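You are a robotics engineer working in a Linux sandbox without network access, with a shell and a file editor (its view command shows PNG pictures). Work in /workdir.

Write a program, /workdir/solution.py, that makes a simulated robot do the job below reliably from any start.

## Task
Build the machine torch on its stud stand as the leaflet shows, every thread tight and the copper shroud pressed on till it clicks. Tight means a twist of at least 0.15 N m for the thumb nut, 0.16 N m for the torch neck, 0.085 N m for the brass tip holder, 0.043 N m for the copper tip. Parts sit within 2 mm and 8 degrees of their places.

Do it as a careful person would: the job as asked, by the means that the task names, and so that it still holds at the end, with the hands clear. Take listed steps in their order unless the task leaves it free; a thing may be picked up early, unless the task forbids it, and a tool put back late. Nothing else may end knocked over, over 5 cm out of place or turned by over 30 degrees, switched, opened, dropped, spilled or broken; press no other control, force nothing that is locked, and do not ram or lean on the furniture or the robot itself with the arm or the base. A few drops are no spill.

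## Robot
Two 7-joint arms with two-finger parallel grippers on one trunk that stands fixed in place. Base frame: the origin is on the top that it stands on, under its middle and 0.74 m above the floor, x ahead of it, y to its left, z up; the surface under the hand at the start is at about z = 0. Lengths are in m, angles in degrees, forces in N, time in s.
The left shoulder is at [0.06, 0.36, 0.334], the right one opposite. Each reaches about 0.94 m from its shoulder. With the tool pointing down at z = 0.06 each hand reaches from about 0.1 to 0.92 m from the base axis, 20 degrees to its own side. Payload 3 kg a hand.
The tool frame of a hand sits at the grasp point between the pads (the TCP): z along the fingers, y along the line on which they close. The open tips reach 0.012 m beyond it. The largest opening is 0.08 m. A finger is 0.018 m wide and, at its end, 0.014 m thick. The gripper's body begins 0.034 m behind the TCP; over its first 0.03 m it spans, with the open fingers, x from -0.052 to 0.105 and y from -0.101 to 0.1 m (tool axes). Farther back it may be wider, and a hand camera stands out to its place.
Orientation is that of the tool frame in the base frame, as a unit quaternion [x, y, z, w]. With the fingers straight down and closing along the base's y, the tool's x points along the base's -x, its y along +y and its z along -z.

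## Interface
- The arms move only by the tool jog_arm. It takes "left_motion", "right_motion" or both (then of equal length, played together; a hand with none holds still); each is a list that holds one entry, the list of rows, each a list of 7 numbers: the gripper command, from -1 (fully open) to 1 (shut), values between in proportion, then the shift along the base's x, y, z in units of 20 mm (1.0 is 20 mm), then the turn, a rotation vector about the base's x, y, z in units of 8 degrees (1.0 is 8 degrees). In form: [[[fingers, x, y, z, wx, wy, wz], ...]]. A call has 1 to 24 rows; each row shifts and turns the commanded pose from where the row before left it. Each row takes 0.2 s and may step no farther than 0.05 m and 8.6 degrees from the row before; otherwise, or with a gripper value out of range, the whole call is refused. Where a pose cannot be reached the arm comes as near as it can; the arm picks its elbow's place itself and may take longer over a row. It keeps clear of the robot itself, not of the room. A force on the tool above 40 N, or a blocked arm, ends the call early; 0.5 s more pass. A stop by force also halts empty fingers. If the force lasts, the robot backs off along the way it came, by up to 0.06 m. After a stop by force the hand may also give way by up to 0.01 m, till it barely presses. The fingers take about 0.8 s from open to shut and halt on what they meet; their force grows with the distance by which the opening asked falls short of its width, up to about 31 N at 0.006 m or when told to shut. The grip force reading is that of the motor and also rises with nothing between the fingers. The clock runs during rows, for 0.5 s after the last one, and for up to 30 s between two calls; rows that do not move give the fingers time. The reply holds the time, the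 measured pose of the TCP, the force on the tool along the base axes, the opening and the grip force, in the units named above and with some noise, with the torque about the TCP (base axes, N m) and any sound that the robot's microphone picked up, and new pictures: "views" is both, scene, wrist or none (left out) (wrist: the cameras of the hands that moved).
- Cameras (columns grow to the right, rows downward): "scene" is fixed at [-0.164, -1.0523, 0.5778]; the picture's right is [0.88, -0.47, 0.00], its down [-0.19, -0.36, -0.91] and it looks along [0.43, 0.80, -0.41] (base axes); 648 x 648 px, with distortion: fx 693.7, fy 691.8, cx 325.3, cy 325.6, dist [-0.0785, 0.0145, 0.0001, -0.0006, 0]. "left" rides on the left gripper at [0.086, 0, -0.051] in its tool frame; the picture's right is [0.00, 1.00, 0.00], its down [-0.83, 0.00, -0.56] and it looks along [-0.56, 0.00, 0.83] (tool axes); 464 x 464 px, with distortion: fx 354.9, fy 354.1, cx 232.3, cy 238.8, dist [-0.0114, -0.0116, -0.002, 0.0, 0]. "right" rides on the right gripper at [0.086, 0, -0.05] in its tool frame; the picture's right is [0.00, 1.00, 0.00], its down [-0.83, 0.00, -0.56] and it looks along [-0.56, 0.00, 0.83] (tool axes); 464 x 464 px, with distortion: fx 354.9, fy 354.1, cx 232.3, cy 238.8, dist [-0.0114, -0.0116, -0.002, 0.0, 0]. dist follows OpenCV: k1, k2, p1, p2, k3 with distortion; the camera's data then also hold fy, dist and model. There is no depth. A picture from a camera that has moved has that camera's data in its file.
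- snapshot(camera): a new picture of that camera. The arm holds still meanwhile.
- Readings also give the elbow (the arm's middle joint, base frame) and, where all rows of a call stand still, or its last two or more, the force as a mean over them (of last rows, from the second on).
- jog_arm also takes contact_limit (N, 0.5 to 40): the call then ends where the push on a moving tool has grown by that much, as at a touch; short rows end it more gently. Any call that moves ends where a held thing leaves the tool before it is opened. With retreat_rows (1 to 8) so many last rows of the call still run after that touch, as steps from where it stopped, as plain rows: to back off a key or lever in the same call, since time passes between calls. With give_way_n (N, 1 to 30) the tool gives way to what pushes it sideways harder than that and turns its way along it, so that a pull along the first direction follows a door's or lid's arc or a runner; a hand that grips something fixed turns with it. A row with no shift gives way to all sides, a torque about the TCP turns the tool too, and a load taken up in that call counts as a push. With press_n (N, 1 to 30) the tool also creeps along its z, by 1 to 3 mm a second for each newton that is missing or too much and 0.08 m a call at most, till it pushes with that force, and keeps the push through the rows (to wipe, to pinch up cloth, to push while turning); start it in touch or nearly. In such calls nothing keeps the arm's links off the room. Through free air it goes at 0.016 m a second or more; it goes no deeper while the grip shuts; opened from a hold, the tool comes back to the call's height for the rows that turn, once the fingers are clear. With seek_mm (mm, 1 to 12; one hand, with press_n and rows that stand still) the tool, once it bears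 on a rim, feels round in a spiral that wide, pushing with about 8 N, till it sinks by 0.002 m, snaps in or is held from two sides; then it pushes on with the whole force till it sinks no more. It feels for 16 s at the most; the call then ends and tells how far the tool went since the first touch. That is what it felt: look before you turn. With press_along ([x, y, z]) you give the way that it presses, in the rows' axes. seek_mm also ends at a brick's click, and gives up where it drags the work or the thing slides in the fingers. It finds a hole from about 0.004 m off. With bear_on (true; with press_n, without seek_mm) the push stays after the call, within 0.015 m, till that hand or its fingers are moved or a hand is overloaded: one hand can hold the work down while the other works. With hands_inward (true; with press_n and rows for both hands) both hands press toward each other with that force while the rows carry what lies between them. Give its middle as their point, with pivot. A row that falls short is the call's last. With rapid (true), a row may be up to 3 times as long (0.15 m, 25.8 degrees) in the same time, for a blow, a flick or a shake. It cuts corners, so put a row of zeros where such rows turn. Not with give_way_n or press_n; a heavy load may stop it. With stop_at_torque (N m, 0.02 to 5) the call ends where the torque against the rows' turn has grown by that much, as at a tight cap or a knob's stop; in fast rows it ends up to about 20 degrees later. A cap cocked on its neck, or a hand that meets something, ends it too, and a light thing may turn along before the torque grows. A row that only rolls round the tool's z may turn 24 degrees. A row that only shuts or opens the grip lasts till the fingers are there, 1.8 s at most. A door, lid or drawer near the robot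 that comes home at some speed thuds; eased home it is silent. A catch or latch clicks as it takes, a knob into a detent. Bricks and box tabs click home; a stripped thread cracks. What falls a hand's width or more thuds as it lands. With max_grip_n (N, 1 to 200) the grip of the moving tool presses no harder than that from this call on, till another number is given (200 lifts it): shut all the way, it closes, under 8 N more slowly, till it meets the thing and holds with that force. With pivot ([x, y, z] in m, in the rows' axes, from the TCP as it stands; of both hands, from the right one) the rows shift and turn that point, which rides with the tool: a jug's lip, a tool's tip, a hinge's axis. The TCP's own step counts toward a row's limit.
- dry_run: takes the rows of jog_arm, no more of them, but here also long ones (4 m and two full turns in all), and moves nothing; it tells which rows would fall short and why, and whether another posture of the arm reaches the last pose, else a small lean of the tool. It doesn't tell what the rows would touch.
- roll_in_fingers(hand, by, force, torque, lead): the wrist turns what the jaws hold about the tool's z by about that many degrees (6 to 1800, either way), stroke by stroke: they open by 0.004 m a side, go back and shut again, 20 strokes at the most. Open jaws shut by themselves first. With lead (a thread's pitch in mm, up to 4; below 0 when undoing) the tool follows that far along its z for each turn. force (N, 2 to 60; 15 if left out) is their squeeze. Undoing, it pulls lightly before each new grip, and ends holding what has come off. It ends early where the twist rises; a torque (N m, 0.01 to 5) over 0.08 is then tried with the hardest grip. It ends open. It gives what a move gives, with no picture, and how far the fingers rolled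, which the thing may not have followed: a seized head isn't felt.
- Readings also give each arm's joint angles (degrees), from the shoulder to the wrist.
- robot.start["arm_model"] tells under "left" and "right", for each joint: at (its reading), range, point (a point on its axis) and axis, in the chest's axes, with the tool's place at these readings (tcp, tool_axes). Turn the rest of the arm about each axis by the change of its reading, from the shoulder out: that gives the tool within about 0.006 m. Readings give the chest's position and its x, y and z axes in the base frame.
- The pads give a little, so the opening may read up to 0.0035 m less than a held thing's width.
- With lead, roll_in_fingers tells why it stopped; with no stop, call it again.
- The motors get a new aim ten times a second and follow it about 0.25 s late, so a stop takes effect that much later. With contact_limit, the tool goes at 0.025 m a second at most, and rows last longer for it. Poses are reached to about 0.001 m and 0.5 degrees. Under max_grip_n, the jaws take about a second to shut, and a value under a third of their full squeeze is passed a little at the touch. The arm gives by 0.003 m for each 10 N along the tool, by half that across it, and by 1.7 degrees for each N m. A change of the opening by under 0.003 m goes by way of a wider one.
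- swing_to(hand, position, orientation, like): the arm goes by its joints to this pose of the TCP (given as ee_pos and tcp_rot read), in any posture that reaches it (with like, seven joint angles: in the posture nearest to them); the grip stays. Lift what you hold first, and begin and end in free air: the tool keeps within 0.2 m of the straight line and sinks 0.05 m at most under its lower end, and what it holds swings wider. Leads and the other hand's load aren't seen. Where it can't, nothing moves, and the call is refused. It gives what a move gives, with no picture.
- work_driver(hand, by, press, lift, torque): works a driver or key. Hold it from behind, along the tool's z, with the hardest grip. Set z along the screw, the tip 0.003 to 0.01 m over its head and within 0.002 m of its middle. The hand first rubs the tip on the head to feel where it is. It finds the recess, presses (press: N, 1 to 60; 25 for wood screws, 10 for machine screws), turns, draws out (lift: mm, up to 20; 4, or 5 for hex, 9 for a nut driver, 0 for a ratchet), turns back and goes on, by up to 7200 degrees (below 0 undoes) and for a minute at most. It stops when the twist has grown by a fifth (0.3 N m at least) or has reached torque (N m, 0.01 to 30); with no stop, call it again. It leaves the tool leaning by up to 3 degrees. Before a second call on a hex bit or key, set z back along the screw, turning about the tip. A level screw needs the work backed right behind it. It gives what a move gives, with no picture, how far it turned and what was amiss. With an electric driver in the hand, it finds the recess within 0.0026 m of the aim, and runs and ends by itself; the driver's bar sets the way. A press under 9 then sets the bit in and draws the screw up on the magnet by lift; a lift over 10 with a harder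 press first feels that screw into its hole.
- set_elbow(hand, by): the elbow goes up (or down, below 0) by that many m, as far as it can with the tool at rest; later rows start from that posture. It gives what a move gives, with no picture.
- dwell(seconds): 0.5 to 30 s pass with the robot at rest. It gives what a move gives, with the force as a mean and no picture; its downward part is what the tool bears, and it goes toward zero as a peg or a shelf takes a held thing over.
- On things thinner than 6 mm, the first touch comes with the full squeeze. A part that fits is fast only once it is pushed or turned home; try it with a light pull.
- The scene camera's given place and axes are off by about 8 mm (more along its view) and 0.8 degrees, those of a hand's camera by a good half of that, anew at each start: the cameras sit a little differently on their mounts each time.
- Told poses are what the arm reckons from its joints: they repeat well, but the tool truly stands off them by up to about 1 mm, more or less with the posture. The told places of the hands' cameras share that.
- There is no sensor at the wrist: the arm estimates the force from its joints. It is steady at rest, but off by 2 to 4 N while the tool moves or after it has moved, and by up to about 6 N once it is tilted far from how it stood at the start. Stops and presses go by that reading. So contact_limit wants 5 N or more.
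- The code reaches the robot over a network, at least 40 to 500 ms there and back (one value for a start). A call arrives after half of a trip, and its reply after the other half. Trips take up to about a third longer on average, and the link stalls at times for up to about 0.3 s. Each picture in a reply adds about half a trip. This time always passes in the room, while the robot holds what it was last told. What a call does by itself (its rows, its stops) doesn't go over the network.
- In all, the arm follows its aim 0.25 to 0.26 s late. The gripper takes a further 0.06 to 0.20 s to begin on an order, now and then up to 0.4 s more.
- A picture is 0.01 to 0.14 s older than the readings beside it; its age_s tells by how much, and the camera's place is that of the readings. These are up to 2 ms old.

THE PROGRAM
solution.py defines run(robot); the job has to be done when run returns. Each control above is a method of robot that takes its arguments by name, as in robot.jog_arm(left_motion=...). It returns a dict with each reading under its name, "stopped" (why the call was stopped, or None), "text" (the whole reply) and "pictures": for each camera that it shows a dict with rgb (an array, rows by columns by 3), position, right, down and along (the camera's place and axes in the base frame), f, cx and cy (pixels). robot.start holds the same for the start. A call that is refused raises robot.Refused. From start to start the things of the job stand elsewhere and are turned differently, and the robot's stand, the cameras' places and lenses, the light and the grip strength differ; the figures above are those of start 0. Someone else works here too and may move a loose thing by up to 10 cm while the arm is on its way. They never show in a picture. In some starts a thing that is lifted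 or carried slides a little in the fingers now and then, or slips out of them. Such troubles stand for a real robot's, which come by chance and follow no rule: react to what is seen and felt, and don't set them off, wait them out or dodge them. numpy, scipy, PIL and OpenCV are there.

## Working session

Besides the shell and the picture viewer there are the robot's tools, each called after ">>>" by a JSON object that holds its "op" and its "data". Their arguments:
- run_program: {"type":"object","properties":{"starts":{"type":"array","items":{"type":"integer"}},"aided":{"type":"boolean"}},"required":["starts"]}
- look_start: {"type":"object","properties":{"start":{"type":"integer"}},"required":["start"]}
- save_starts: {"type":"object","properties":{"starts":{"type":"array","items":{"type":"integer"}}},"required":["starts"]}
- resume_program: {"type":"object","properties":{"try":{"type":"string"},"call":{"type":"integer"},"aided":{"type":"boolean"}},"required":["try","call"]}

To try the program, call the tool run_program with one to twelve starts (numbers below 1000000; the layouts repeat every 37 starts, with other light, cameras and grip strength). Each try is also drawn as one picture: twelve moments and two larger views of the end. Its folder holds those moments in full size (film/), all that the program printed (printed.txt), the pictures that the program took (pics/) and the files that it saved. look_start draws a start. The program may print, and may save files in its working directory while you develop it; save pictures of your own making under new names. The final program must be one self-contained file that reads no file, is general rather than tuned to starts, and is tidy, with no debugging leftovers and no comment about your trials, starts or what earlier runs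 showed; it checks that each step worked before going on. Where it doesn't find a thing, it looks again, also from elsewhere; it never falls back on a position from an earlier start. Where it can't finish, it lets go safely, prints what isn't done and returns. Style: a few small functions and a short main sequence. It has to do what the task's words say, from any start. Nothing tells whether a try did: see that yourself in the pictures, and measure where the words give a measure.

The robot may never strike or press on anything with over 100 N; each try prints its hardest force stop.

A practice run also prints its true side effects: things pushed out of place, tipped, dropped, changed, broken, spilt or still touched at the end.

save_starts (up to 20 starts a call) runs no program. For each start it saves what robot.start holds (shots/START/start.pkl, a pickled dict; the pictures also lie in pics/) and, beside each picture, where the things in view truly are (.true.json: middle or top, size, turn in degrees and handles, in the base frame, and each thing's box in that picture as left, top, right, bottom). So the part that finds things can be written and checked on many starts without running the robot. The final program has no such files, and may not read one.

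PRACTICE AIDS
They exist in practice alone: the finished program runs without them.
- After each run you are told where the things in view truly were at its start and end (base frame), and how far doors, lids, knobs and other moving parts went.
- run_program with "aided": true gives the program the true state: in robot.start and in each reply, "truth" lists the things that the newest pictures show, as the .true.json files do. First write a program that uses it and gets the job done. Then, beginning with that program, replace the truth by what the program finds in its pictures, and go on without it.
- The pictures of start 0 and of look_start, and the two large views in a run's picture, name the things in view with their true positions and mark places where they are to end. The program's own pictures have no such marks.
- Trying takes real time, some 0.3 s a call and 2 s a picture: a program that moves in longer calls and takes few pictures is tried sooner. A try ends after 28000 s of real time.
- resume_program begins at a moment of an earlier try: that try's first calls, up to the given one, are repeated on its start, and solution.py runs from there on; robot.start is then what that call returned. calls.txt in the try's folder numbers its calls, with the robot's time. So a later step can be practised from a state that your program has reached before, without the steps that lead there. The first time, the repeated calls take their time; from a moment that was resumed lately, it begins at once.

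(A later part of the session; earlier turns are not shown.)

View /tmp/a.png

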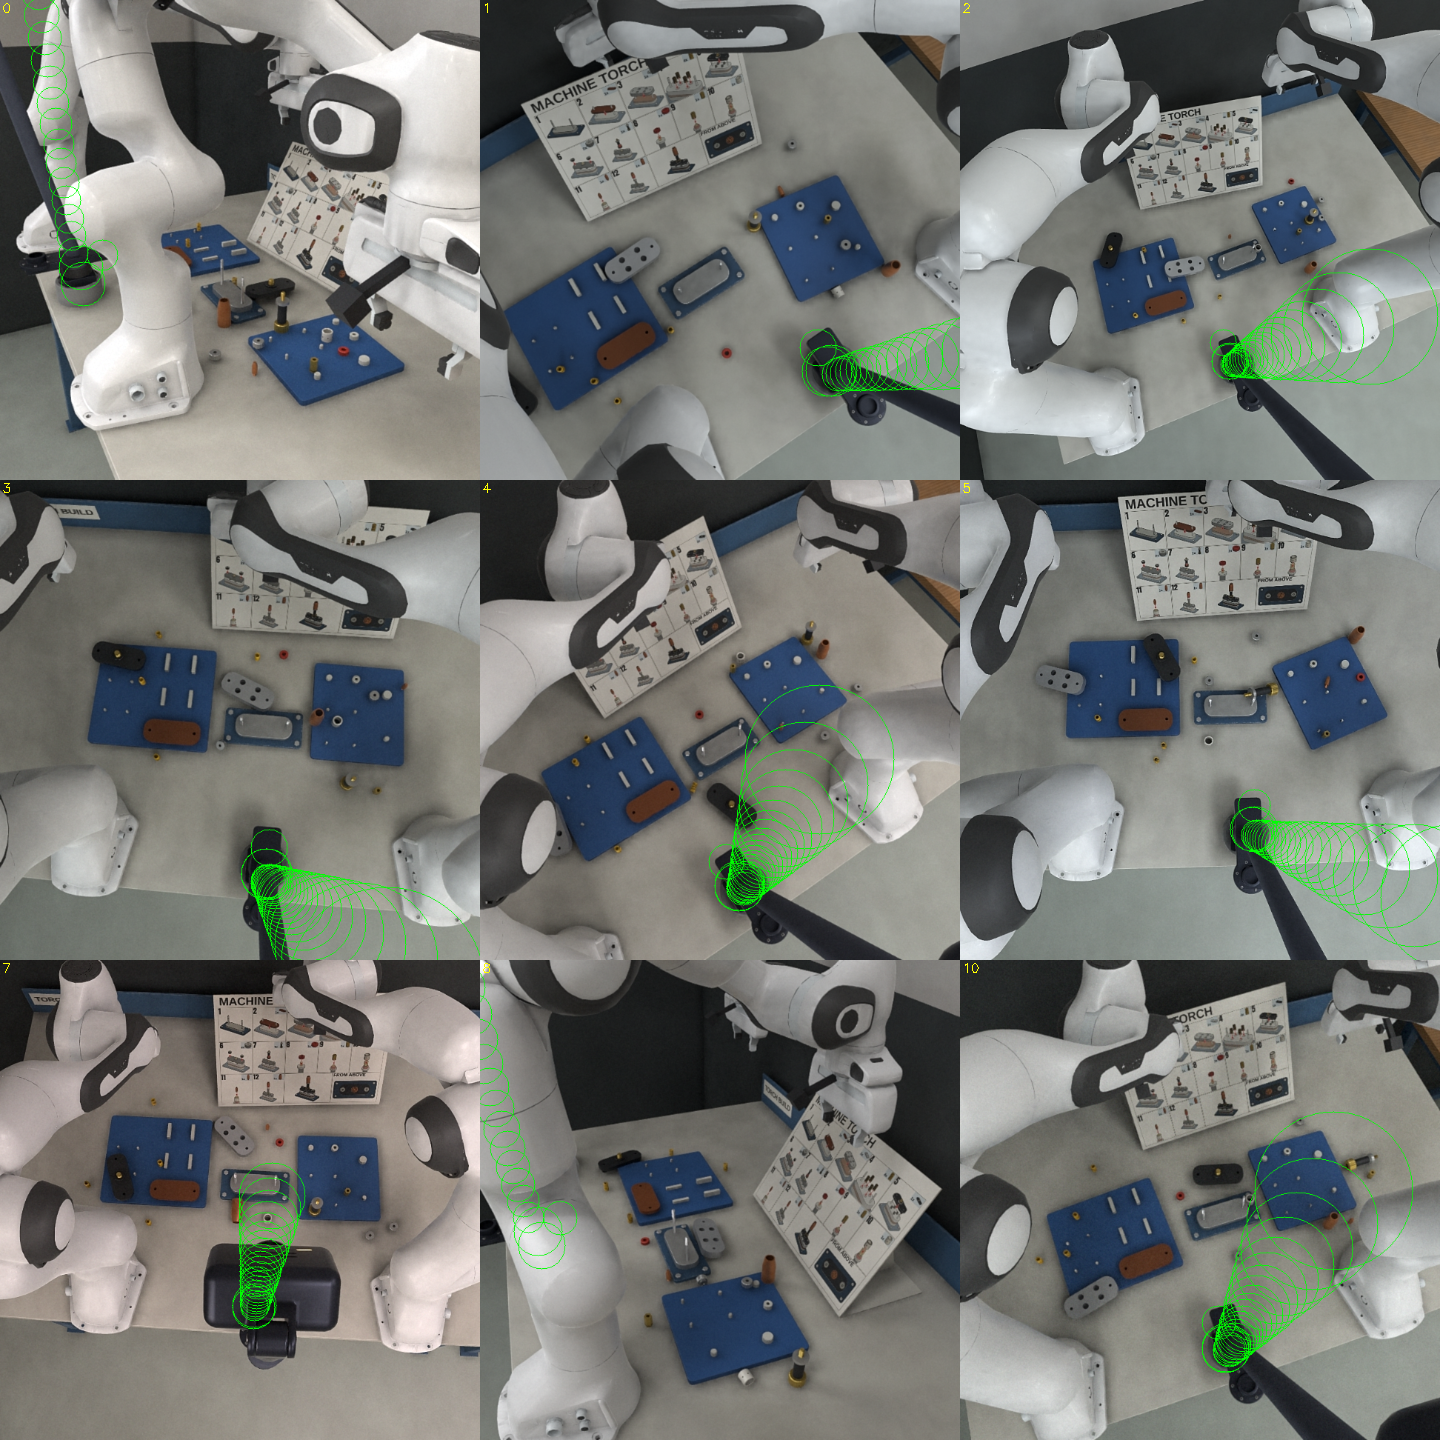

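```bash
cd /workdir; wc -l src/*; cat src/a_geom.py src/d_arm.py
```

```text
    93 src/a_geom.py
   250 src/b_shapes.py
   393 src/c_vision.py
   398 src/d_arm.py
   210 src/e_eyes.py
   236 src/f_plan.py
   227 src/g_work.py
   277 src/h_build.py
  2084 total
"""Builds the machine torch on its stud stand, by the leaflet's twelve steps."""
import math
from dataclasses import dataclass, replace
from functools import cached_property, lru_cache

import cv2
import numpy as np
from scipy.optimize import least_squares
from scipy.spatial.transform import Rotation

X, Y, UP = np.eye(3)
MM = 0.001


class Failed(Exception):
    """The job cannot go on."""


class Mishap(Exception):
    """Something went wrong that another try may put right."""


# ------------------------------------------------------------------ geometry

def unit(v):
    v = np.asarray(v, float)
    return v / np.maximum(np.linalg.norm(v, axis=-1, keepdims=True), 1e-12)


def turn(axis, degrees):
    """Rotation matrices, for one angle or many."""
    return Rotation.from_rotvec(unit(axis) * np.asarray(degrees, float)[..., None], degrees=True).as_matrix()


def turn_of(R):
    """The rotation vector of R, in degrees."""
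    return Rotation.from_matrix(R).as_rotvec(degrees=True)


def angle(a, b):
    return math.degrees(math.acos(np.clip(unit(a) @ unit(b), -1, 1)))


def shortest_turn(a, b):
    axis = np.cross(a, b)
    if np.linalg.norm(axis) < 1e-9:
        axis = np.cross(a, [0.3, 0.5, 0.8])
    return turn(axis, angle(a, b))


def heading(degrees):
    return np.array([math.cos(math.radians(degrees)), math.sin(math.radians(degrees)), 0.0])


def pose(p=(0, 0, 0), R=np.eye(3)):
    """Poses as 4 by 4 matrices, one or many."""
    T = np.zeros(np.broadcast_shapes(np.shape(p)[:-1], np.shape(R)[:-2]) + (4, 4))
    T[..., :3, :3], T[..., :3, 3], T[..., 3, 3] = R, p, 1
    return T


def frame(p, z, x):
    """The pose at p with the given z axis and its x axis as near to x as can be."""
    z = unit(z)
    y = unit(np.cross(z, x))
    return pose(p, np.column_stack([np.cross(y, z), y, z]))


def inv(T):
    return np.linalg.inv(T)


def apply(T, points):
    return np.asarray(points) @ np.swapaxes(T[..., :3, :3], -1, -2) + (T[:3, 3] if T.ndim == 2 else T[:, None, :3, 3])


def shifted(T, by):
    return pose(T[..., :3, 3] + by, T[..., :3, :3])


def nudged(T, step):
    """T shifted by step[:3] and turned about its own origin by step[3:] (radians)."""
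    return pose(T[:3, 3] + step[:3], cv2.Rodrigues(np.asarray(step[3:], float))[0] @ T[:3, :3])


def apart(A, B):
    """Distance and angle between two poses."""
    return np.linalg.norm(A[:3, 3] - B[:3, 3]), np.linalg.norm(turn_of(A[:3, :3] @ B[:3, :3].T))


def grid(*axes):
    """All combinations of the values, one to a row."""
    return np.stack(np.meshgrid(*axes, indexing="ij"), -1).reshape(-1, len(axes))

# ------------------------------------------------------------------ arms

def balls(xs, ys, zs, r):
    return [(x * MM, y * MM, z * MM, r * MM) for x in xs for y in ys for z in zs]


HAND_BALLS = np.array(
    balls((-9, 9), range(-88, 89, 16), (-46,), 13) + balls((0,), range(-80, 81, 20), (-62, -82), 23)
    + balls((-41,), (-12, 0, 12), (-44, -56), 13) + balls((92,), (0,), (-56,), 24) + balls((55,), (0,), (-74,), 14)
    + balls((0,), (0,), (-130, -165, -200, -240), 47) + balls((0,), (-60, 60), (-123,), 30))
FINGER_BALLS = np.array(
    balls((-6, 0, 6), (3, 7, 11), (9,), 3) + balls((-8, 0, 8), (0.5,), (11.5,), 0.5) + balls((-5, 5), (4, 10), (3, -4), 4.3)
    + balls((-4, 4), (12,), (-13,), 6.5) + balls((-4, 4), (16,), (-21,), 6.5) + balls((-4, 4), (20,), (-29,), 6.5))
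POST_BALLS = np.array(balls((0,), (0,), (20, 60), 50) + balls((50,), (0,), (80,), 35)
                      + balls((-10,), (0,), range(100, 900, 40), 32))
LINK_RADII = np.array([90, 98, 74, 74, 62, 62, 62, 60, 60, 60, 60, 60, 58, 58, 58, 43, 43, 43, 53, 56]) * MM
GUARD = 0.014   # the robot lets its parts come no nearer to each other
TRUNK_LINKS, WRIST_LINKS = 10, 15   # balls before the first never meet the table; the hand may meet them
ELBOWS = np.array([[-0.7 * bend, 15, bend, 120, 0, 50, 0] for bend in (0, -35, 35, -75, 75)]
                  + [[side * 10, 25, side * 10, 150, side * 145, -10, 0] for side in (-1, 1)])   # wrist turned over


def gripper_balls(gap):
    finger = FINGER_BALLS + [0, gap / 2, 0, 0]
    return np.vstack([finger, finger * [1, -1, 1, 1], HAND_BALLS])


def ball_gap(a, ra, b, rb):
    """The least gap between two sets of balls, for each posture of a batch."""
    square = (a * a).sum(-1)[..., :, None] + (b * b).sum(-1)[..., None, :] - 2 * a @ np.swapaxes(b, -1, -2)
    return (np.sqrt(np.maximum(square, 0)) - ra[:, None] - rb).min(axis=(-1, -2))


class Chain:
    """The kinematics of one arm, for batches of postures (joint angles in degrees)."""

    def __init__(self, model, chest):
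        self.zero = np.array(model["at"])
        self.low, self.high = np.array(model["range"]).T
        self.points = apply(chest, model["point"])
        self.axes = unit(np.array(model["axis"]) @ chest[:3, :3].T)
        x, _, z = np.array(model["tool_axes"])
        self.tool = chest @ frame(model["tcp"], z, x)
        self.clockwise = np.sign(self.axes[6] @ self.tool[:3, 2])   # the way in which the last joint does up a thread

    def forward(self, Q):
        """Tool poses, joint points and joint axes."""
        turns = np.radians(np.atleast_2d(Q) - self.zero)[:, :, None, None]
        T = np.tile(np.eye(4), (len(turns), 1, 1))
        points, axes = [], []
        for i, (point, axis) in enumerate(zip(self.points, self.axes)):
            points.append(T[:, :3, :3] @ point + T[:, :3, 3])
            axes.append(T[:, :3, :3] @ axis)
            K = np.zeros((4, 4))
            K[:3, :3], K[:3, 3] = np.cross(np.eye(3), axis), np.cross(point, axis)
            T = T @ (np.eye(4) + np.sin(turns[:, i]) * K + (1 - np.cos(turns[:, i])) * (K @ K))
        return T @ self.tool, np.stack(points, 1), np.stack(axes, 1)

    def solve(self, goals, Q, rounds=4, free=False):
        """Postures near Q that reach the goals, and which of them do. If free, the last joint may wrap round."""
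        Q = np.array(Q, float)
        for i in range(rounds + 1):
            T, points, axes = self.forward(Q)
            twist = Rotation.from_matrix(goals[:, :3, :3] @ np.swapaxes(T[:, :3, :3], 1, 2)).as_rotvec()
            error = np.hstack([goals[:, :3, 3] - T[:, :3, 3], 0.3 * twist])
            if i == rounds:
                break
            J = np.concatenate([np.cross(axes, T[:, None, :3, 3] - points), 0.3 * axes], axis=2)
            eased = J * np.array([1, 1, 0.05 if free else 1, 1, 1, 1, 1])[:, None]
            square = np.swapaxes(J, 1, 2) @ eased + 1e-4 * np.eye(6)
            step = np.degrees(eased @ np.linalg.solve(square, error[..., None]))[..., 0]
            Q += step * np.minimum(1, 35 / np.maximum(np.abs(step).max(1, keepdims=True), 1e-9))
            Q[:, :6] = np.clip(Q[:, :6], self.low[:6] + 2, self.high[:6] - 2)
        if free:
            middle = (self.low[6] + self.high[6]) / 2
            Q[:, 6] = (Q[:, 6] - middle + 180) % 360 - 180 + middle
        return Q, (np.linalg.norm(error, axis=1) < 0.4 * MM) & (self.slack(Q) > 1.5)

    def slack(self, Q):
        return np.minimum(Q - self.low, self.high - Q).min(-1)

    def wound(self, Q):
        """How far the last joint has gone clockwise from its stop."""
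        return (Q[..., 6] - (self.low[6] if self.clockwise > 0 else self.high[6])) * self.clockwise

    def postures(self, goals, seeds=ELBOWS):
        """Postures for each goal, one from each seed that leads there: (index of the goal, posture)."""
        index = np.repeat(np.arange(len(goals)), len(seeds))
        wrist = goals[index, :3, 3] - 0.2 * goals[index, :3, 2] - self.points[1]
        Q = np.tile(seeds, (len(goals), 1))
        Q[:, 0] += np.degrees(np.arctan2(wrist[:, 1], wrist[:, 0])) * self.axes[0, 2]
        T = self.forward(Q)[0]
        x = np.einsum("nij,ni->nj", T[:, :3, :3], goals[index, :3, 0])
        Q[:, 6] += np.degrees(np.arctan2(x[:, 1], x[:, 0])) * self.clockwise
        Q, good = self.solve(goals[index], Q, rounds=18, free=True)
        return index[good], Q[good]

    def links(self, Q):
        """Tool poses and the middles of the balls that stand for the links, from the foot to the wrist."""
        T, P, A = self.forward(Q)
        shoulder, upper, elbow, wrist = P[:, 1], P[:, 2], P[:, 3], P[:, 5]
        fore = wrist + ((elbow - wrist) * A[:, 4]).sum(1, keepdims=True) * A[:, 4]
        foot, aside = shoulder * [1, 1, 0], A[:, 5] * self.axes[0, 2]   # the arms are mirror images
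        middles = [foot + [0, 0, 0.05], foot + [-0.08, 0, 0.05], foot + 0.14 * UP, foot + 0.21 * UP]
        middles += [shoulder + s * A[:, 1] for s in (-0.07, 0, 0.07)]
        middles += [shoulder + t * (upper - shoulder) for t in (0.35, 0.55, 0.75)]
        middles += [elbow + s * A[:, 3] for s in (-0.055, 0.055)]
        middles += [fore + t * (wrist - fore) for t in (0.15, 0.3, 0.43)]
        middles += [fore + t * (wrist - fore) + 0.075 * aside for t in (0.55, 0.7, 0.85)]
        middles += [wrist + s * aside for s in (0.08, 0.02)]
        return T, np.stack(middles, 1)


class Arm:
    """One arm: its readings, what it holds, how near it comes to things, and its moves."""

    def __init__(self, cell, side):
        self.cell, self.side = cell, side
        start = cell.readings
        self.chain = Chain(start["arm_model"][side], pose(start["chest position"], np.array(start["chest axes"]).T))
        self.foot = self.chain.points[1] * [1, 1, 0]
        self.aim, self.opening = self.T, self.gap   # what the arm and the fingers were last told
        self.load = None        # the held thing, with its pose in the tool frame
        self.mount = np.eye(4)  # the camera's true pose in the frame of its told one
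        self.white = None       # the table's colour, as the camera sees it

    def reading(self, name):
        return np.array(self.cell.readings[f"{self.side}_{name}"])

    @property
    def q(self):
        return self.reading("joint angles")

    @property
    def T(self):
        return pose(self.reading("ee_pos"), Rotation.from_quat(self.reading("tcp_rot")).as_matrix())

    @property
    def gap(self):
        return float(self.reading("finger_gap"))

    @property
    def carried(self):
        """A list of the held thing, as it is in the room."""
        return [] if self.load is None else [Thing(self.load.kind, self.T @ self.load.T)]

    @property
    def other(self):
        return next(arm for arm in self.cell.arms if arm is not self)

    def body(self, Q, gap, tool=None):
        """Middles and radii of the balls of the links and the gripper."""
        T, links = self.chain.links(Q)
        T = T if tool is None else tool[None]
        hand = gripper_balls(gap)
        middles = hand[:, :3] @ np.swapaxes(T[:, :3, :3], 1, 2) + T[:, None, :3, 3]
        return np.concatenate([links, middles], axis=1), np.r_[LINK_RADII, hand[:, 3]]

    def robot_gap(self, Q, opening=None, other_q=None):
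        """The gap to the robot's own body, for each posture."""
        P, r = self.body(Q, self.opening if opening is None else opening)
        big = r > 0.012
        big[len(LINK_RADII):len(LINK_RADII) + 2 * len(FINGER_BALLS):6] = True
        P, r = P[:, big], r[big]
        theirs, their_r = self.other.body(self.other.q if other_q is None else other_q, self.other.opening)
        fixed, fixed_r = np.vstack([theirs[0, big], POST_BALLS[:, :3]]), np.r_[their_r[big], POST_BALLS[:, 3]]
        own = ball_gap(P[:, :TRUNK_LINKS - 1], r[:TRUNK_LINKS - 1], P[:, WRIST_LINKS + 1:], r[WRIST_LINKS + 1:])
        return np.minimum(own, ball_gap(P[:, 7:], r[7:], fixed, fixed_r))

    def room_gap(self, Q):
        """The gap of the arm and its load to the table and the things on it, for each posture."""
        P, r = self.body(Q, self.opening)
        gap = (self.cell.distance(P[:, TRUNK_LINKS:], (), 0.1) - r[TRUNK_LINKS:]).min(1)
        if self.load is not None:
            corners = apply(self.chain.forward(Q)[0] @ self.load.T, self.load.shape.corners)
            gap = np.minimum(gap, self.cell.distance(corners).min(1))
        return gap

    # -- moves

    def rows(self, goal, speed=1.0):
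        shift, twist = goal[:3, 3] - self.aim[:3, 3], turn_of(goal[:3, :3] @ self.aim[:3, :3].T)
        n = max(1, math.ceil(max(np.linalg.norm(shift) / 0.03, np.linalg.norm(twist) / 8) / speed))
        return [[1 - self.opening / 0.04, *(shift / n / 0.02).tolist(), *(twist / n / 8).tolist()]] * n

    def jog(self, rows, **options):
        for i in range(0, len(rows), 24):
            reply = self.cell.call("jog_arm", **{self.side + "_motion": [rows[i:i + 24]]}, **options)
            step = np.sum(rows[i:i + 24], axis=0)[1:] * np.repeat([0.02, math.radians(8)], 3)
            if "row's line" in str(reply["stopped"]):
                self.aim = shifted(self.aim, unit(step[:3]) * (unit(step[:3]) @ (self.T - self.aim)[:3, 3]))
            elif reply["stopped"] or "press_n" in options or "out of reach" in reply["text"]:
                self.aim = self.T
            else:
                self.aim = nudged(self.aim, step)
            self.check_load(reply)
            if reply["stopped"]:
                break
        return reply

    def check_load(self, reply):
        """After a stop or a change of the opening, feels whether the load is still between the fingers."""
        if self.load is not None and (reply["stopped"] or self.gap < self.load.shape.width - 4 * MM):
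            self.cell.call("jog_arm", **{self.side + "_motion": [[[1, 0, 0, 0, 0, 0, 0]]]})
            if self.gap < 3 * MM:
                kind, self.load, self.cell.last_seen = self.load.kind, None, self.T[:3, 3] * [1, 1, 0]
                raise Mishap(f"the {kind} slipped out of the fingers")

    def slide(self, goal, speed=1.0, **options):
        """Goes straight to the goal."""
        return self.jog(self.rows(goal, speed), **options)

    def back_off(self, by, speed=1.0):
        self.slide(self.aim @ pose([0, 0, -by]), speed)

    def set_fingers(self, opening, **options):
        self.opening = float(np.clip(opening, 0, 0.08))
        return self.jog([[1 - self.opening / 0.04, 0, 0, 0, 0, 0, 0]], **options)

    def follow(self, Q, goals, steps=5):
        """The postures in which the arm gets from Q straight to the goals, and which of them it reaches."""
        T = self.chain.forward(Q)[0]
        twist = Rotation.from_matrix(goals[:, :3, :3] @ np.swapaxes(T[:, :3, :3], 1, 2)).as_rotvec()
        good, trail = np.ones(len(T), bool), []
        for t in np.linspace(0, 1, steps + 1)[1:]:
            between = T + t * (goals - T)
            between[:, :3, :3] = Rotation.from_rotvec(t * twist).as_matrix() @ T[:, :3, :3]
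            Q, reached = self.chain.solve(between, np.atleast_2d(Q), rounds=3)
            good &= reached
            trail.append(Q)
        return np.stack(trail, 1), good

    def ways_in(self, goals, starts, opening):
        """Postures at the starts from which the arm goes straight to the goals: (index of the goal, posture, cost)."""
        index, Q = self.chain.postures(goals)
        if not len(Q):
            return index, Q, np.zeros(0)
        trail, good = self.follow(Q, starts[index], 3)
        first, resting = trail[:, -1], self.other.rest(goals[0, :3, 3])
        links = self.chain.links(Q)[1][:, TRUNK_LINKS:]
        room = (self.cell.distance(links, (), 0.1) - LINK_RADII[TRUNK_LINKS:]).min(1)
        near = np.minimum(self.robot_gap(Q, opening, resting), self.robot_gap(first, opening, resting))
        cost = self.effort(first) + np.maximum(0, 12 - self.chain.slack(Q)) / 6 + np.maximum(0, 0.03 - near) * 150
        good &= (room > 0.008) & (near > GUARD) & (self.chain.slack(Q) > 3)
        return index[good], first[good], cost[good]

    def margin(self, Q, other_q=None):
        """By how much the postures keep clearer than a free move needs."""
        return np.minimum(self.room_gap(Q) - 0.026, self.robot_gap(Q, None, other_q) - 0.02)

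    def leg_is_clear(self, a, b):
        Q = np.linspace(a, b, 3 + int(np.abs(b - a).max() / 2.5))
        T = self.chain.forward(Q)[0]
        z, margin = T[:, 2, 3], self.margin(Q)
        from_end = [np.linalg.norm(T[:, :3, 3] - T[i, :3, 3], axis=1) for i in (0, -1)]
        need = np.minimum(0, np.minimum(margin[0] + 0.2 * from_end[0], margin[-1] + 0.2 * from_end[1]) - 0.002)
        return (margin >= need).all() and z.min() > min(z[0], z[-1]) - 0.04

    def stations(self, q):
        """Postures above q, by way of which the arm may leave or reach it."""
        T = self.chain.forward(q)[0][0]
        toward = unit((self.foot + [0.35, 0, 0] - T[:3, 3]) * [1, 1, 0])
        goals = np.array([shifted(T, h * (UP + k * toward)) for h in (0.04, 0.08, 0.14, 0.22, 0.32) for k in (0, 0.6)])
        trail, good = self.follow(np.tile(q, (len(goals), 1)), goals)
        return [s for s in trail[good, -1] if self.margin(s)[0] > 0 and self.leg_is_clear(q, s)]

    def route(self, goal):
        """Postures that lead to the goal by clear legs, or None."""
        q = self.q
        if self.leg_is_clear(q, goal):
            return [goal]
        starts, ends = [q] + self.stations(q), [goal] + self.stations(goal)
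        pairs = sorted(((i, j) for i in range(len(starts)) for j in range(len(ends))), key=lambda ij: max(ij) + sum(ij))
        for i, j in pairs[1:40]:
            if self.leg_is_clear(starts[i], ends[j]):
                return [starts[i]] * (i > 0) + [ends[j]] * (j > 0) + [goal]
        middle = (starts[-1] + ends[-1]) / 2 + [0, -15, 0, -15, 0, 15, 0]
        vias = middle + np.random.default_rng(0).normal(0, 25, (80, 7))
        for via in vias[(self.chain.slack(vias) > 5) & (self.margin(vias) > 0)]:
            if self.leg_is_clear(starts[-1], via) and self.leg_is_clear(via, ends[-1]):
                return starts[1:][-1:] + [via] + ends[1:][-1:] + [goal]
        return None

    def swing(self, end):
        """Goes by its joints straight to the posture, in a few legs. Tells whether nothing stopped it."""
        q = self.q
        legs = math.ceil(np.abs((end - q) / [50, 50, 50, 50, 70, 70, 150]).max())
        for stop in np.linspace(q, end, legs + 1)[1:]:
            T = self.chain.forward(stop)[0][0]
            reply = self.cell.call("swing_to", hand=self.side, position=T[:3, 3].tolist(), like=stop.tolist(),
                                   orientation=Rotation.from_matrix(T[:3, :3]).as_quat().tolist())
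            self.aim = self.T if reply["stopped"] else T
            self.check_load(reply)
            if reply["stopped"]:
                return False
        return True

    def travel(self, goal):
        """Swings to the posture by a clear way, from higher up if the robot refuses. Tells whether it got there."""
        for _ in range(2):
            route = self.route(goal)
            try:
                return route is not None and all(self.swing(end) for end in route)
            except self.cell.robot.Refused:
                above = [T for T in self.chain.forward([self.q] + self.stations(self.q))[0] if T[2, 3] < self.T[2, 3] + 0.15]
                self.slide(above[-1])
        return False

    def effort(self, Q):
        """What speaks against each posture: a long way, a joint near its end, the elbow aside, the wrist turned over."""
        way = np.abs((Q - self.q) * [1, 1, 1, 1, 0.6, 0.6, 0.35]).max(1)
        return way / 100 + np.maximum(0, 12 - self.chain.slack(Q)) / 12 + np.abs(Q[:, 2]) / 80 + (np.abs(Q[:, 4]) / 130) ** 2

    def go_to_any(self, goals, costs=None):
        """Travels to the easiest of the goals that is clear. Gives its index, or None."""
        goals = np.array(goals)
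        index, Q = self.chain.postures(goals)
        trail, near = self.follow(np.tile(self.q, (len(goals), 1)), goals)
        index, Q = np.r_[index, np.flatnonzero(near)], np.vstack([Q, trail[near, -1]])
        if not len(Q):
            return None
        cost = self.effort(Q) + (0 if costs is None else np.asarray(costs)[index])
        cost[self.margin(Q) < -0.008] = np.inf
        for k in np.argsort(cost)[:5]:
            if np.isfinite(cost[k]) and self.travel(Q[k]):
                return index[k]
        return None

    def unease(self, point):
        """How badly the arm is placed for work at the point."""
        reach = np.linalg.norm((point - self.foot)[:2])
        return max(0.36 - reach, 1.5 * (reach - 0.55), 0) + 0.08 * (self.bearing < self.other.bearing)

    @property
    def bearing(self):
        """The way in which the arm points: 0 is straight ahead, below 0 is outward."""
        return self.q[0] + self.q[2]

    def rest(self, point):
        """A posture that is out of the way while the other arm works at the point."""
        toward = math.degrees(math.atan2(point[1] - self.foot[1], point[0] - self.foot[0])) * self.chain.axes[0, 2]
        return np.array([np.clip(toward - 110, -150, -50), 10, 0, 120, 0, 50, -45])

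    def make_room(self, point):
        rest = self.rest(point)
        if np.abs(self.q - rest)[[1, 3, 5]].max() > 12 or self.bearing > rest[0] + 12:
            if not self.travel(np.r_[rest[:6], self.q[6]]) and not self.travel(rest):
                raise Mishap(f"the {self.side} arm finds no way to its resting place")


class Cell:
    """The robot and what is known of the things around it."""

    def __init__(self, robot):
        self.robot, self.readings = robot, dict(robot.start)
        self.things = []        # all that is known to stand on the table
        self.built = []         # of these, the stand and the parts that are in their places
        self.in_work = None     # the part that is on its place but not yet checked or tight
        self.mistaken = []      # what a closer look did not bear out
        self.last_seen = None   # the place where a part went missing
        self.sounds, self.mishaps = [], 0
        self.arms = [Arm(self, "left"), Arm(self, "right")]

    def call(self, name, **arguments):
        reply = getattr(self.robot, name)(**arguments)
        self.readings.update(reply)
        self.sounds.append(str(reply.get("heard", "")))
        return reply

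    @property
    def loose(self):
        return [thing for thing in self.things if thing.kind in PARTS and thing not in self.built]

    def whim(self, count):
        """Random costs that grow with the mishaps of the present step, so that a new try goes another way."""
        return np.random.default_rng(self.mishaps).random(count) * min(self.mishaps, 3)

    def around(self, thing):
        """The other things that are near enough to hide it."""
        return [other for other in self.things
                if other is not thing and other.distance(thing.middle[None], 0.3)[0] < 0.1 + thing.shape.size]

    def hand_gap(self, tools, gap, skip=(), within=0.012):
        """How near a gripper with that opening comes to the table and the things, at each of the tool poses."""
        hand = gripper_balls(gap)
        P = hand[:, :3] @ np.swapaxes(tools[:, :3, :3], 1, 2) + tools[:, None, :3, 3]
        small = hand[:, 3] < 0.01
        return np.minimum(within, np.minimum(
            (self.distance(P[:, small], skip, within + 0.007) - hand[small, 3]).min(1),
            (self.distance(P[:, ~small], skip, within + 0.05) - hand[~small, 3]).min(1) - 0.002))

    def distance(self, P, skip=(), within=0.05):
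        """How far the points are from the table, the wall behind it and the things."""
        low, high = P.reshape(-1, 3).min(0) - within, P.reshape(-1, 3).max(0) + within
        gaps = [thing.distance(P, within) for thing in self.things
                if thing not in skip and (thing.box[0] < high).all() and (thing.box[1] > low).all()]
        return np.min(gaps + [P[..., 2], 0.74 - P[..., 0]], axis=0)
```

```bash
cd /workdir; cat src/b_shapes.py
```

```text
# ------------------------------------------------------------------ shapes

COLOURS = {   # least and greatest hue (degrees), saturation and lightness, with the table top as white
    "blue": ((-135, 0.15, 0.4), (-105, 9, 9)), "red": ((10, 0.28, 0.4), (38, 9, 9)),
    "copper": ((36, 0.12, 0.4), (60, 0.6, 9)), "brass": ((62, 0.1, 0.4), (92, 0.48, 9)),
    "yellow": ((62, 0.3, 0.4), (88, 9, 9)), "steel": ((-140, 0.017, 0.62), (-80, 0.2, 9)),
    "white": ((-180, 0, 0.72), (180, 0.12, 9)), "black": ((-180, 0, 0), (180, 0.13, 0.68))}
BIT = {colour: 1 << i for i, colour in enumerate(COLOURS)}
GREYS = BIT["steel"] | BIT["white"] | BIT["black"]
KIN = {"blue": BIT["blue"], "red": BIT["red"] | BIT["copper"] | GREYS, "copper": BIT["copper"] | BIT["red"] | GREYS,
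       "brass": BIT["brass"] | BIT["yellow"] | GREYS, "yellow": BIT["brass"] | BIT["yellow"] | GREYS}
OUTLOOKS = np.array([[math.cos(2.39996 * i) * math.sqrt(1 - z * z), math.sin(2.39996 * i) * math.sqrt(1 - z * z), z]
                     for i, z in enumerate(np.linspace(-1, 1, 150))])   # directions spread over the sphere


@dataclass(frozen=True)
class Solid:
    """A prism or cone along z. Its outline is a rounded rectangle (a circle where a = b = 0) or a hexagon."""
    colour: str
    z0: float
    z1: float
    r0: float
    r1: float
    a: float = 0.0
    b: float = 0.0
    x: float = 0.0
    y: float = 0.0
    hexagon: bool = False

    def distance(self, P):
        u, v = np.abs(P[..., 0] - self.x), np.abs(P[..., 1] - self.y)
        if self.hexagon:
            across = np.maximum(v, 0.5 * v + 0.866 * u)
        else:
            across = np.hypot(np.maximum(u - self.a, 0), np.maximum(v - self.b, 0))
        t = np.clip((P[..., 2] - self.z0) / (self.z1 - self.z0), 0, 1)
        side = across - self.r0 - t * (self.r1 - self.r0)
        end = np.maximum(self.z0 - P[..., 2], P[..., 2] - self.z1)
        return np.hypot(np.maximum(side, 0), np.maximum(end, 0)) + np.minimum(np.maximum(side, end), 0)

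    def outermost(self, normals, z):
        """The points of the side, at heights z, that lie farthest along the level normals."""
        r = self.r0 + (z - self.z0) / (self.z1 - self.z0) * (self.r1 - self.r0)
        if self.hexagon:
            corner = np.round(np.arctan2(normals[:, 1], normals[:, 0]) / (np.pi / 3)) * np.pi / 3
            normals = np.column_stack([np.cos(corner), np.sin(corner)]) / 0.866
        xy = normals * np.reshape(r, (-1, 1)) + np.sign(normals) * [self.a, self.b] + [self.x, self.y]
        return np.column_stack([xy, np.broadcast_to(z, len(xy))])

    def outline(self, z, step):
        """Evenly spaced points round the side at height z, and the tangents there."""
        turns = (np.arange(181) + 0.5) * np.pi / 90
        corners = self.outermost(np.column_stack([np.cos(turns), np.sin(turns)]), z)
        along = np.r_[0, np.cumsum(np.linalg.norm(np.diff(corners, axis=0), axis=1) + 1e-12)]
        count = max(10, round(along[-1] / step))
        s = (np.arange(count) + 0.5) / count * along[-1]
        here, ahead = (np.column_stack([np.interp(s + d, along, c) for c in corners.T]) for d in (0, 1e-5))
        return here, unit(ahead - here)

    @cached_property
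    def corners(self):
        return np.vstack([self.outline(z, (self.a + self.b + self.r0) / 5)[0] for z in (self.z0, self.z1)])

    def flanks(self, eye, step):
        """Points and tangents of the two lines along which the side turns away from the eye."""
        z = self.z0 + (self.z1 - self.z0) * np.linspace(0, 1, 2 * max(1, round((self.z1 - self.z0) / step)) + 1)[1::2]
        turns = (np.arange(180) + 0.5) * np.pi / 90
        normals = np.column_stack([np.cos(turns), np.sin(turns)])
        slope = (self.r0 - self.r1) / (self.z1 - self.z0)
        to_eye = eye - self.outermost(normals, self.z0)
        facing = (to_eye[:, :2] * normals).sum(1) + slope * to_eye[:, 2] > 0
        rims = normals[facing != np.roll(facing, 1)]
        ends = [self.outermost(rims, height) for height in (self.z0, self.z1)]
        return self.outermost(np.repeat(rims, len(z), 0), np.tile(z, len(rims))), np.repeat(unit(ends[1] - ends[0]), len(z), 0)


def rod(colour, z0, z1, d0, d1=None, x=0, y=0, hexagon=False):
    return Solid(colour, *(v * MM for v in (z0, z1, d0 / 2, (d1 or d0) / 2, 0, 0, x, y)), hexagon)


def slab(colour, z0, z1, length, width, r, x=0, y=0):
    return Solid(colour, *(v * MM for v in (z0, z1, r, r, length / 2 - r, width / 2 - r, x, y)))


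def hole(z, d, x=0, y=0):
    """The mouth of a hole in a level face."""
    return rod("black", z, z + 1, d, x=x, y=y)


class Shape:
    """Solids and hole mouths, with sample points on their edges and faces."""

    def __init__(self, solids, holes=()):
        self.solids, self.holes = solids, holes
        self.height = max(s.z1 for s in solids) + min(s.z0 for s in solids)
        self.radius = max(math.hypot(abs(s.x) + s.a, abs(s.y) + s.b) + max(s.r0, s.r1) for s in solids)
        self.width = 2 * max(min(s.a, s.b) + s.r0 for s in solids)
        self.round = all(s.a == s.x == s.y == 0 and not s.hexagon for s in solids)
        self.middle, self.size = self.height / 2 * UP, math.hypot(self.radius, self.height / 2)
        self.corners = np.vstack([s.corners for s in solids])
        self.step = max(2 * MM, self.radius / 20, self.height / 28)
        levels = [(s, z, r) for s in solids for z, r in ((s.z0, s.r0), (s.z1, s.r1))]
        keys = [(s.x, s.y, s.a, s.colour, z, r) for s, z, r in levels]
        lines = [s.outline(z, self.step) for (s, z, _), key in zip(levels, keys) if keys.count(key) == 1]
        lines += [h.outline(h.z0, min(self.step, 1.6 * MM)) for h in holes]
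        self.edges, self.tangents = (np.vstack(part) for part in zip(*lines))
        faces = [(self.face_points(s), s.colour) for s in solids]
        self.skin = np.vstack([points for points, _ in faces])
        self.colours = np.array([BIT[colour] for points, colour in faces for _ in points], np.uint8)
        self.normals = unit(np.column_stack([self.distance(self.skin + e) - self.distance(self.skin - e) for e in 1e-4 * np.eye(3)]))
        self.hues = int(np.bitwise_or.reduce(self.colours)) & ~GREYS

    def face_points(self, s):
        step = 1.6 * self.step
        heights = np.linspace(s.z0, s.z1, 2 * max(1, round((s.z1 - s.z0) / step)) + 1)[1::2]
        points = [s.outline(z, step)[0] for z in heights]
        for z, r in ((s.z0, s.r0), (s.z1, s.r1)):
            for inset in np.arange(1.3 * MM, min(r + s.b, r + s.a), step):
                inner = max(r - inset, 0.5 * MM)
                less = inset - (r - inner)
                points.append(replace(s, r0=inner, r1=inner, a=max(s.a - less, 0), b=max(s.b - less, 0)).outline(z, step)[0])
        points = np.vstack(points)
        covers = [other for other in self.solids if other is not s] + [replace(h, z0=h.z0 - MM) for h in self.holes]
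        return points[np.all([c.distance(points) > 0.5 * MM for c in covers] + [np.ones(len(points))], axis=0)]

    def distance(self, P):
        return np.min([s.distance(P) for s in self.solids], axis=0)

    def hides(self, points, eye):
        """Which of its own points the shape hides from the eye."""
        depths = np.array([0.8, 2, 4, 6.5, 10, 14, 19, 25, 32, 40, 52])[:, None, None] * MM
        return (self.distance(points + depths * unit(eye - points)) < -0.12 * MM).any(0)

    def seen_from(self, eye):
        """The edge points with their tangents, and the face points with their colours, that the eye sees."""
        lines = [(self.edges, self.tangents)] + [s.flanks(eye, self.step) for s in self.solids]
        edges, tangents = (np.vstack(part) for part in zip(*lines))
        facing = np.flatnonzero((unit(eye - self.skin) * self.normals).sum(1) > 0.45)
        shown = ~self.hides(np.vstack([edges, self.skin[facing]]), eye)
        a, b = shown[:len(edges)], facing[shown[len(edges):]]
        return edges[a], tangents[a], self.skin[b], self.colours[b]

    def halo(self, eye):
        """Points just outside the outline that the eye sees."""
        outward = turn(eye - self.middle, np.arange(16) * 22.5) @ unit(np.cross(eye - self.middle, [0.3, 0.5, 0.8]))
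        return self.edges[(outward @ self.edges.T).argmax(1)] + 3 * MM * outward

    @lru_cache(maxsize=None)
    def outlook(self, index):
        """A few points seen from that direction, about the middle (edges, their ends, faces, halo), and colours."""
        eye = self.middle + 0.4 * OUTLOOKS[index]
        edges, tangents, skin, colours = self.seen_from(eye)
        a, b = (np.linspace(0, len(points) - 1, count).astype(int) for points, count in ((edges, 48), (skin, 32)))
        points = np.vstack([edges[a], edges[a] + MM * tangents[a], skin[b], self.halo(eye)]) - self.middle
        return points.astype(np.float32), colours[b]


@dataclass(eq=False)
class Thing:
    kind: str
    T: np.ndarray
    score: float = 0.0

    @property
    def shape(self):
        return SHAPES[self.kind]

    @property
    def axis(self):
        return self.T[:3, 2]

    @property
    def middle(self):
        return self.at(self.shape.height / 2)

    def at(self, z, x=0.0, y=0.0):
        return apply(self.T, [x, y, z])

    @property
    def box(self):
        """Its least and greatest x, y and z."""
        corners = apply(self.T, self.shape.corners)
        return corners.min(0), corners.max(0)

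    def distance(self, P, within=0.05):
        """How far the points are from it, up to the given bound."""
        result, (low, high) = np.full(P.shape[:-1], within), self.box
        near = np.all([np.abs(P[..., i] - (low[i] + high[i]) / 2) < (high[i] - low[i]) / 2 + within for i in range(3)], axis=0)
        if near.any():
            result[near] = np.minimum(within, self.shape.distance(apply(inv(self.T), P[near])))
        return result


STUDS = (-48.15, 48.15)
POCKETS = [(x, y) for x in (-19, 19) for y in (-11.55, 11.55)]


def plate(colour, z0, z1):
    return slab(colour, z0, z1, 122.3, 50.2, 20.4)


def stud_holes(z):
    return [hole(z, 6.4, x) for x in STUDS]


def tube(colour, height, outside, bore):
    return Shape([rod(colour, 0, height, outside)], [hole(0, bore), hole(height, bore)])


def board(length, width, pegs, ribs=()):
    return Shape([slab("blue", 0, 11.8, length, width, 7)] + [rod("white", 11.8, 22, d, x=x, y=y) for x, y, d in pegs]
                 + [slab("white", 11.8, top, 8, 41, 0.5, x, y) for x, y, top in ribs])


SHAPES = {   # lengths in mm
    "plate board": board(261, 234, [(x, y, 6) for x in (-100.7, -50.7) for y in (-42.9, 27)],
                         [(x, y, top) for x in (24, 84) for y, top in ((77.5, 25), (-2.7, 19), (-82.8, 19))]),
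    "neck board": board(201, 219, [(-69, 74.5, 14), (-9, 74.5, 17), (61, 44.7, 20.5), (-69, -0.5, 7), (-9, -0.5, 7),
                                   (-69, -75.5, 5), (-9, -75.5, 5.5), (61, -55.2, 11.5)]),
    "stand": Shape([slab("blue", 0, 8, 169.2, 79.2, 9), plate("steel", 8, 21.7)]
                   + [rod("steel", 21.7, 84.7, 5.9, x=x) for x in STUDS]
                   + [rod("steel", 8, 11, 11, x=x, y=y) for x in (-74.3, 74.3) for y in (-29.2, 29.2)]),
    "insulating plate": Shape([plate("copper", 0, 7.8)], stud_holes(0) + stud_holes(7.8)),
    "neck plate": Shape([plate("black", 12, 21.6), rod("black", 21.6, 25.5, 25), rod("brass", 25.5, 37.5, 11.6)]
                        + [rod("black", 0, 12, 14, x=x) for x in STUDS], stud_holes(0) + stud_holes(21.6)),
    "spring housing": Shape([plate("steel", 0, 16)],
                            stud_holes(0) + stud_holes(16) + [hole(16, 12.6, x, y) for x, y in POCKETS]),
    "copper shroud": Shape([rod("copper", 0, 37.9, 27.1), rod("copper", 37.9, 58.1, 27.1, 19.7)],
                           [hole(0, 23), hole(58.1, 14.9)]),
    "torch neck": Shape([rod("brass", 0, 16.5, 28.6), rod("black", 16.5, 61.4, 17.4), rod("steel", 61.4, 67.6, 27.1),
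                         rod("brass", 67.6, 83.9, 7.7)], [hole(0, 12.5)]),
    "insulator ring": tube("red", 8.1, 19.7, 8.4),
    "die spring": Shape([rod("yellow", 1.5, 22.5, 11)]),   # only the wire's two ends stand out beyond this
    "copper tip": Shape([rod("copper", 0, 6.7, 5.6), rod("copper", 6.7, 22.1, 9.9), rod("copper", 22.1, 28.9, 9.9, 5.6)]),
    "brass tip holder": Shape([rod("brass", 0, 24, 12.9, hexagon=True)], [hole(0, 8.2), hole(24, 6)]),
    "thumb nut": Shape([rod("white", 0, 4.8, 13.7), rod("white", 4.8, 14.1, 21.9)], [hole(0, 6.3), hole(14.1, 6.3)]),
    "gas diffuser": tube("white", 19.5, 20.7, 15.2),
    "robot's foot": Shape([slab("white", 0, 22, 196, 196, 8, x=-56), rod("white", 0, 100, 140)]),
    "leaflet": Shape([slab("white", 0, 150, 300, 540, 2)]),
    "clutter": Shape([slab("white", 0, 110, 700, 1600, 2)]),
    "leaflet's strip": Shape([slab("white", 0, 290, 300, 1200, 2)]),
}
FIXTURES = ("plate board", "neck board", "stand")
PLATES = ("insulating plate", "neck plate", "spring housing")
LONG_PARTS = ("copper shroud", "torch neck")
SMALL_PARTS = ("insulator ring", "die spring", "copper tip", "brass tip holder", "thumb nut", "gas diffuser")
PARTS = PLATES + LONG_PARTS + SMALL_PARTS
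TWO_ENDED = ("insulator ring", "die spring", "gas diffuser")   # these go in either way up
COUNTS = {"die spring": 4, "thumb nut": 2}
```

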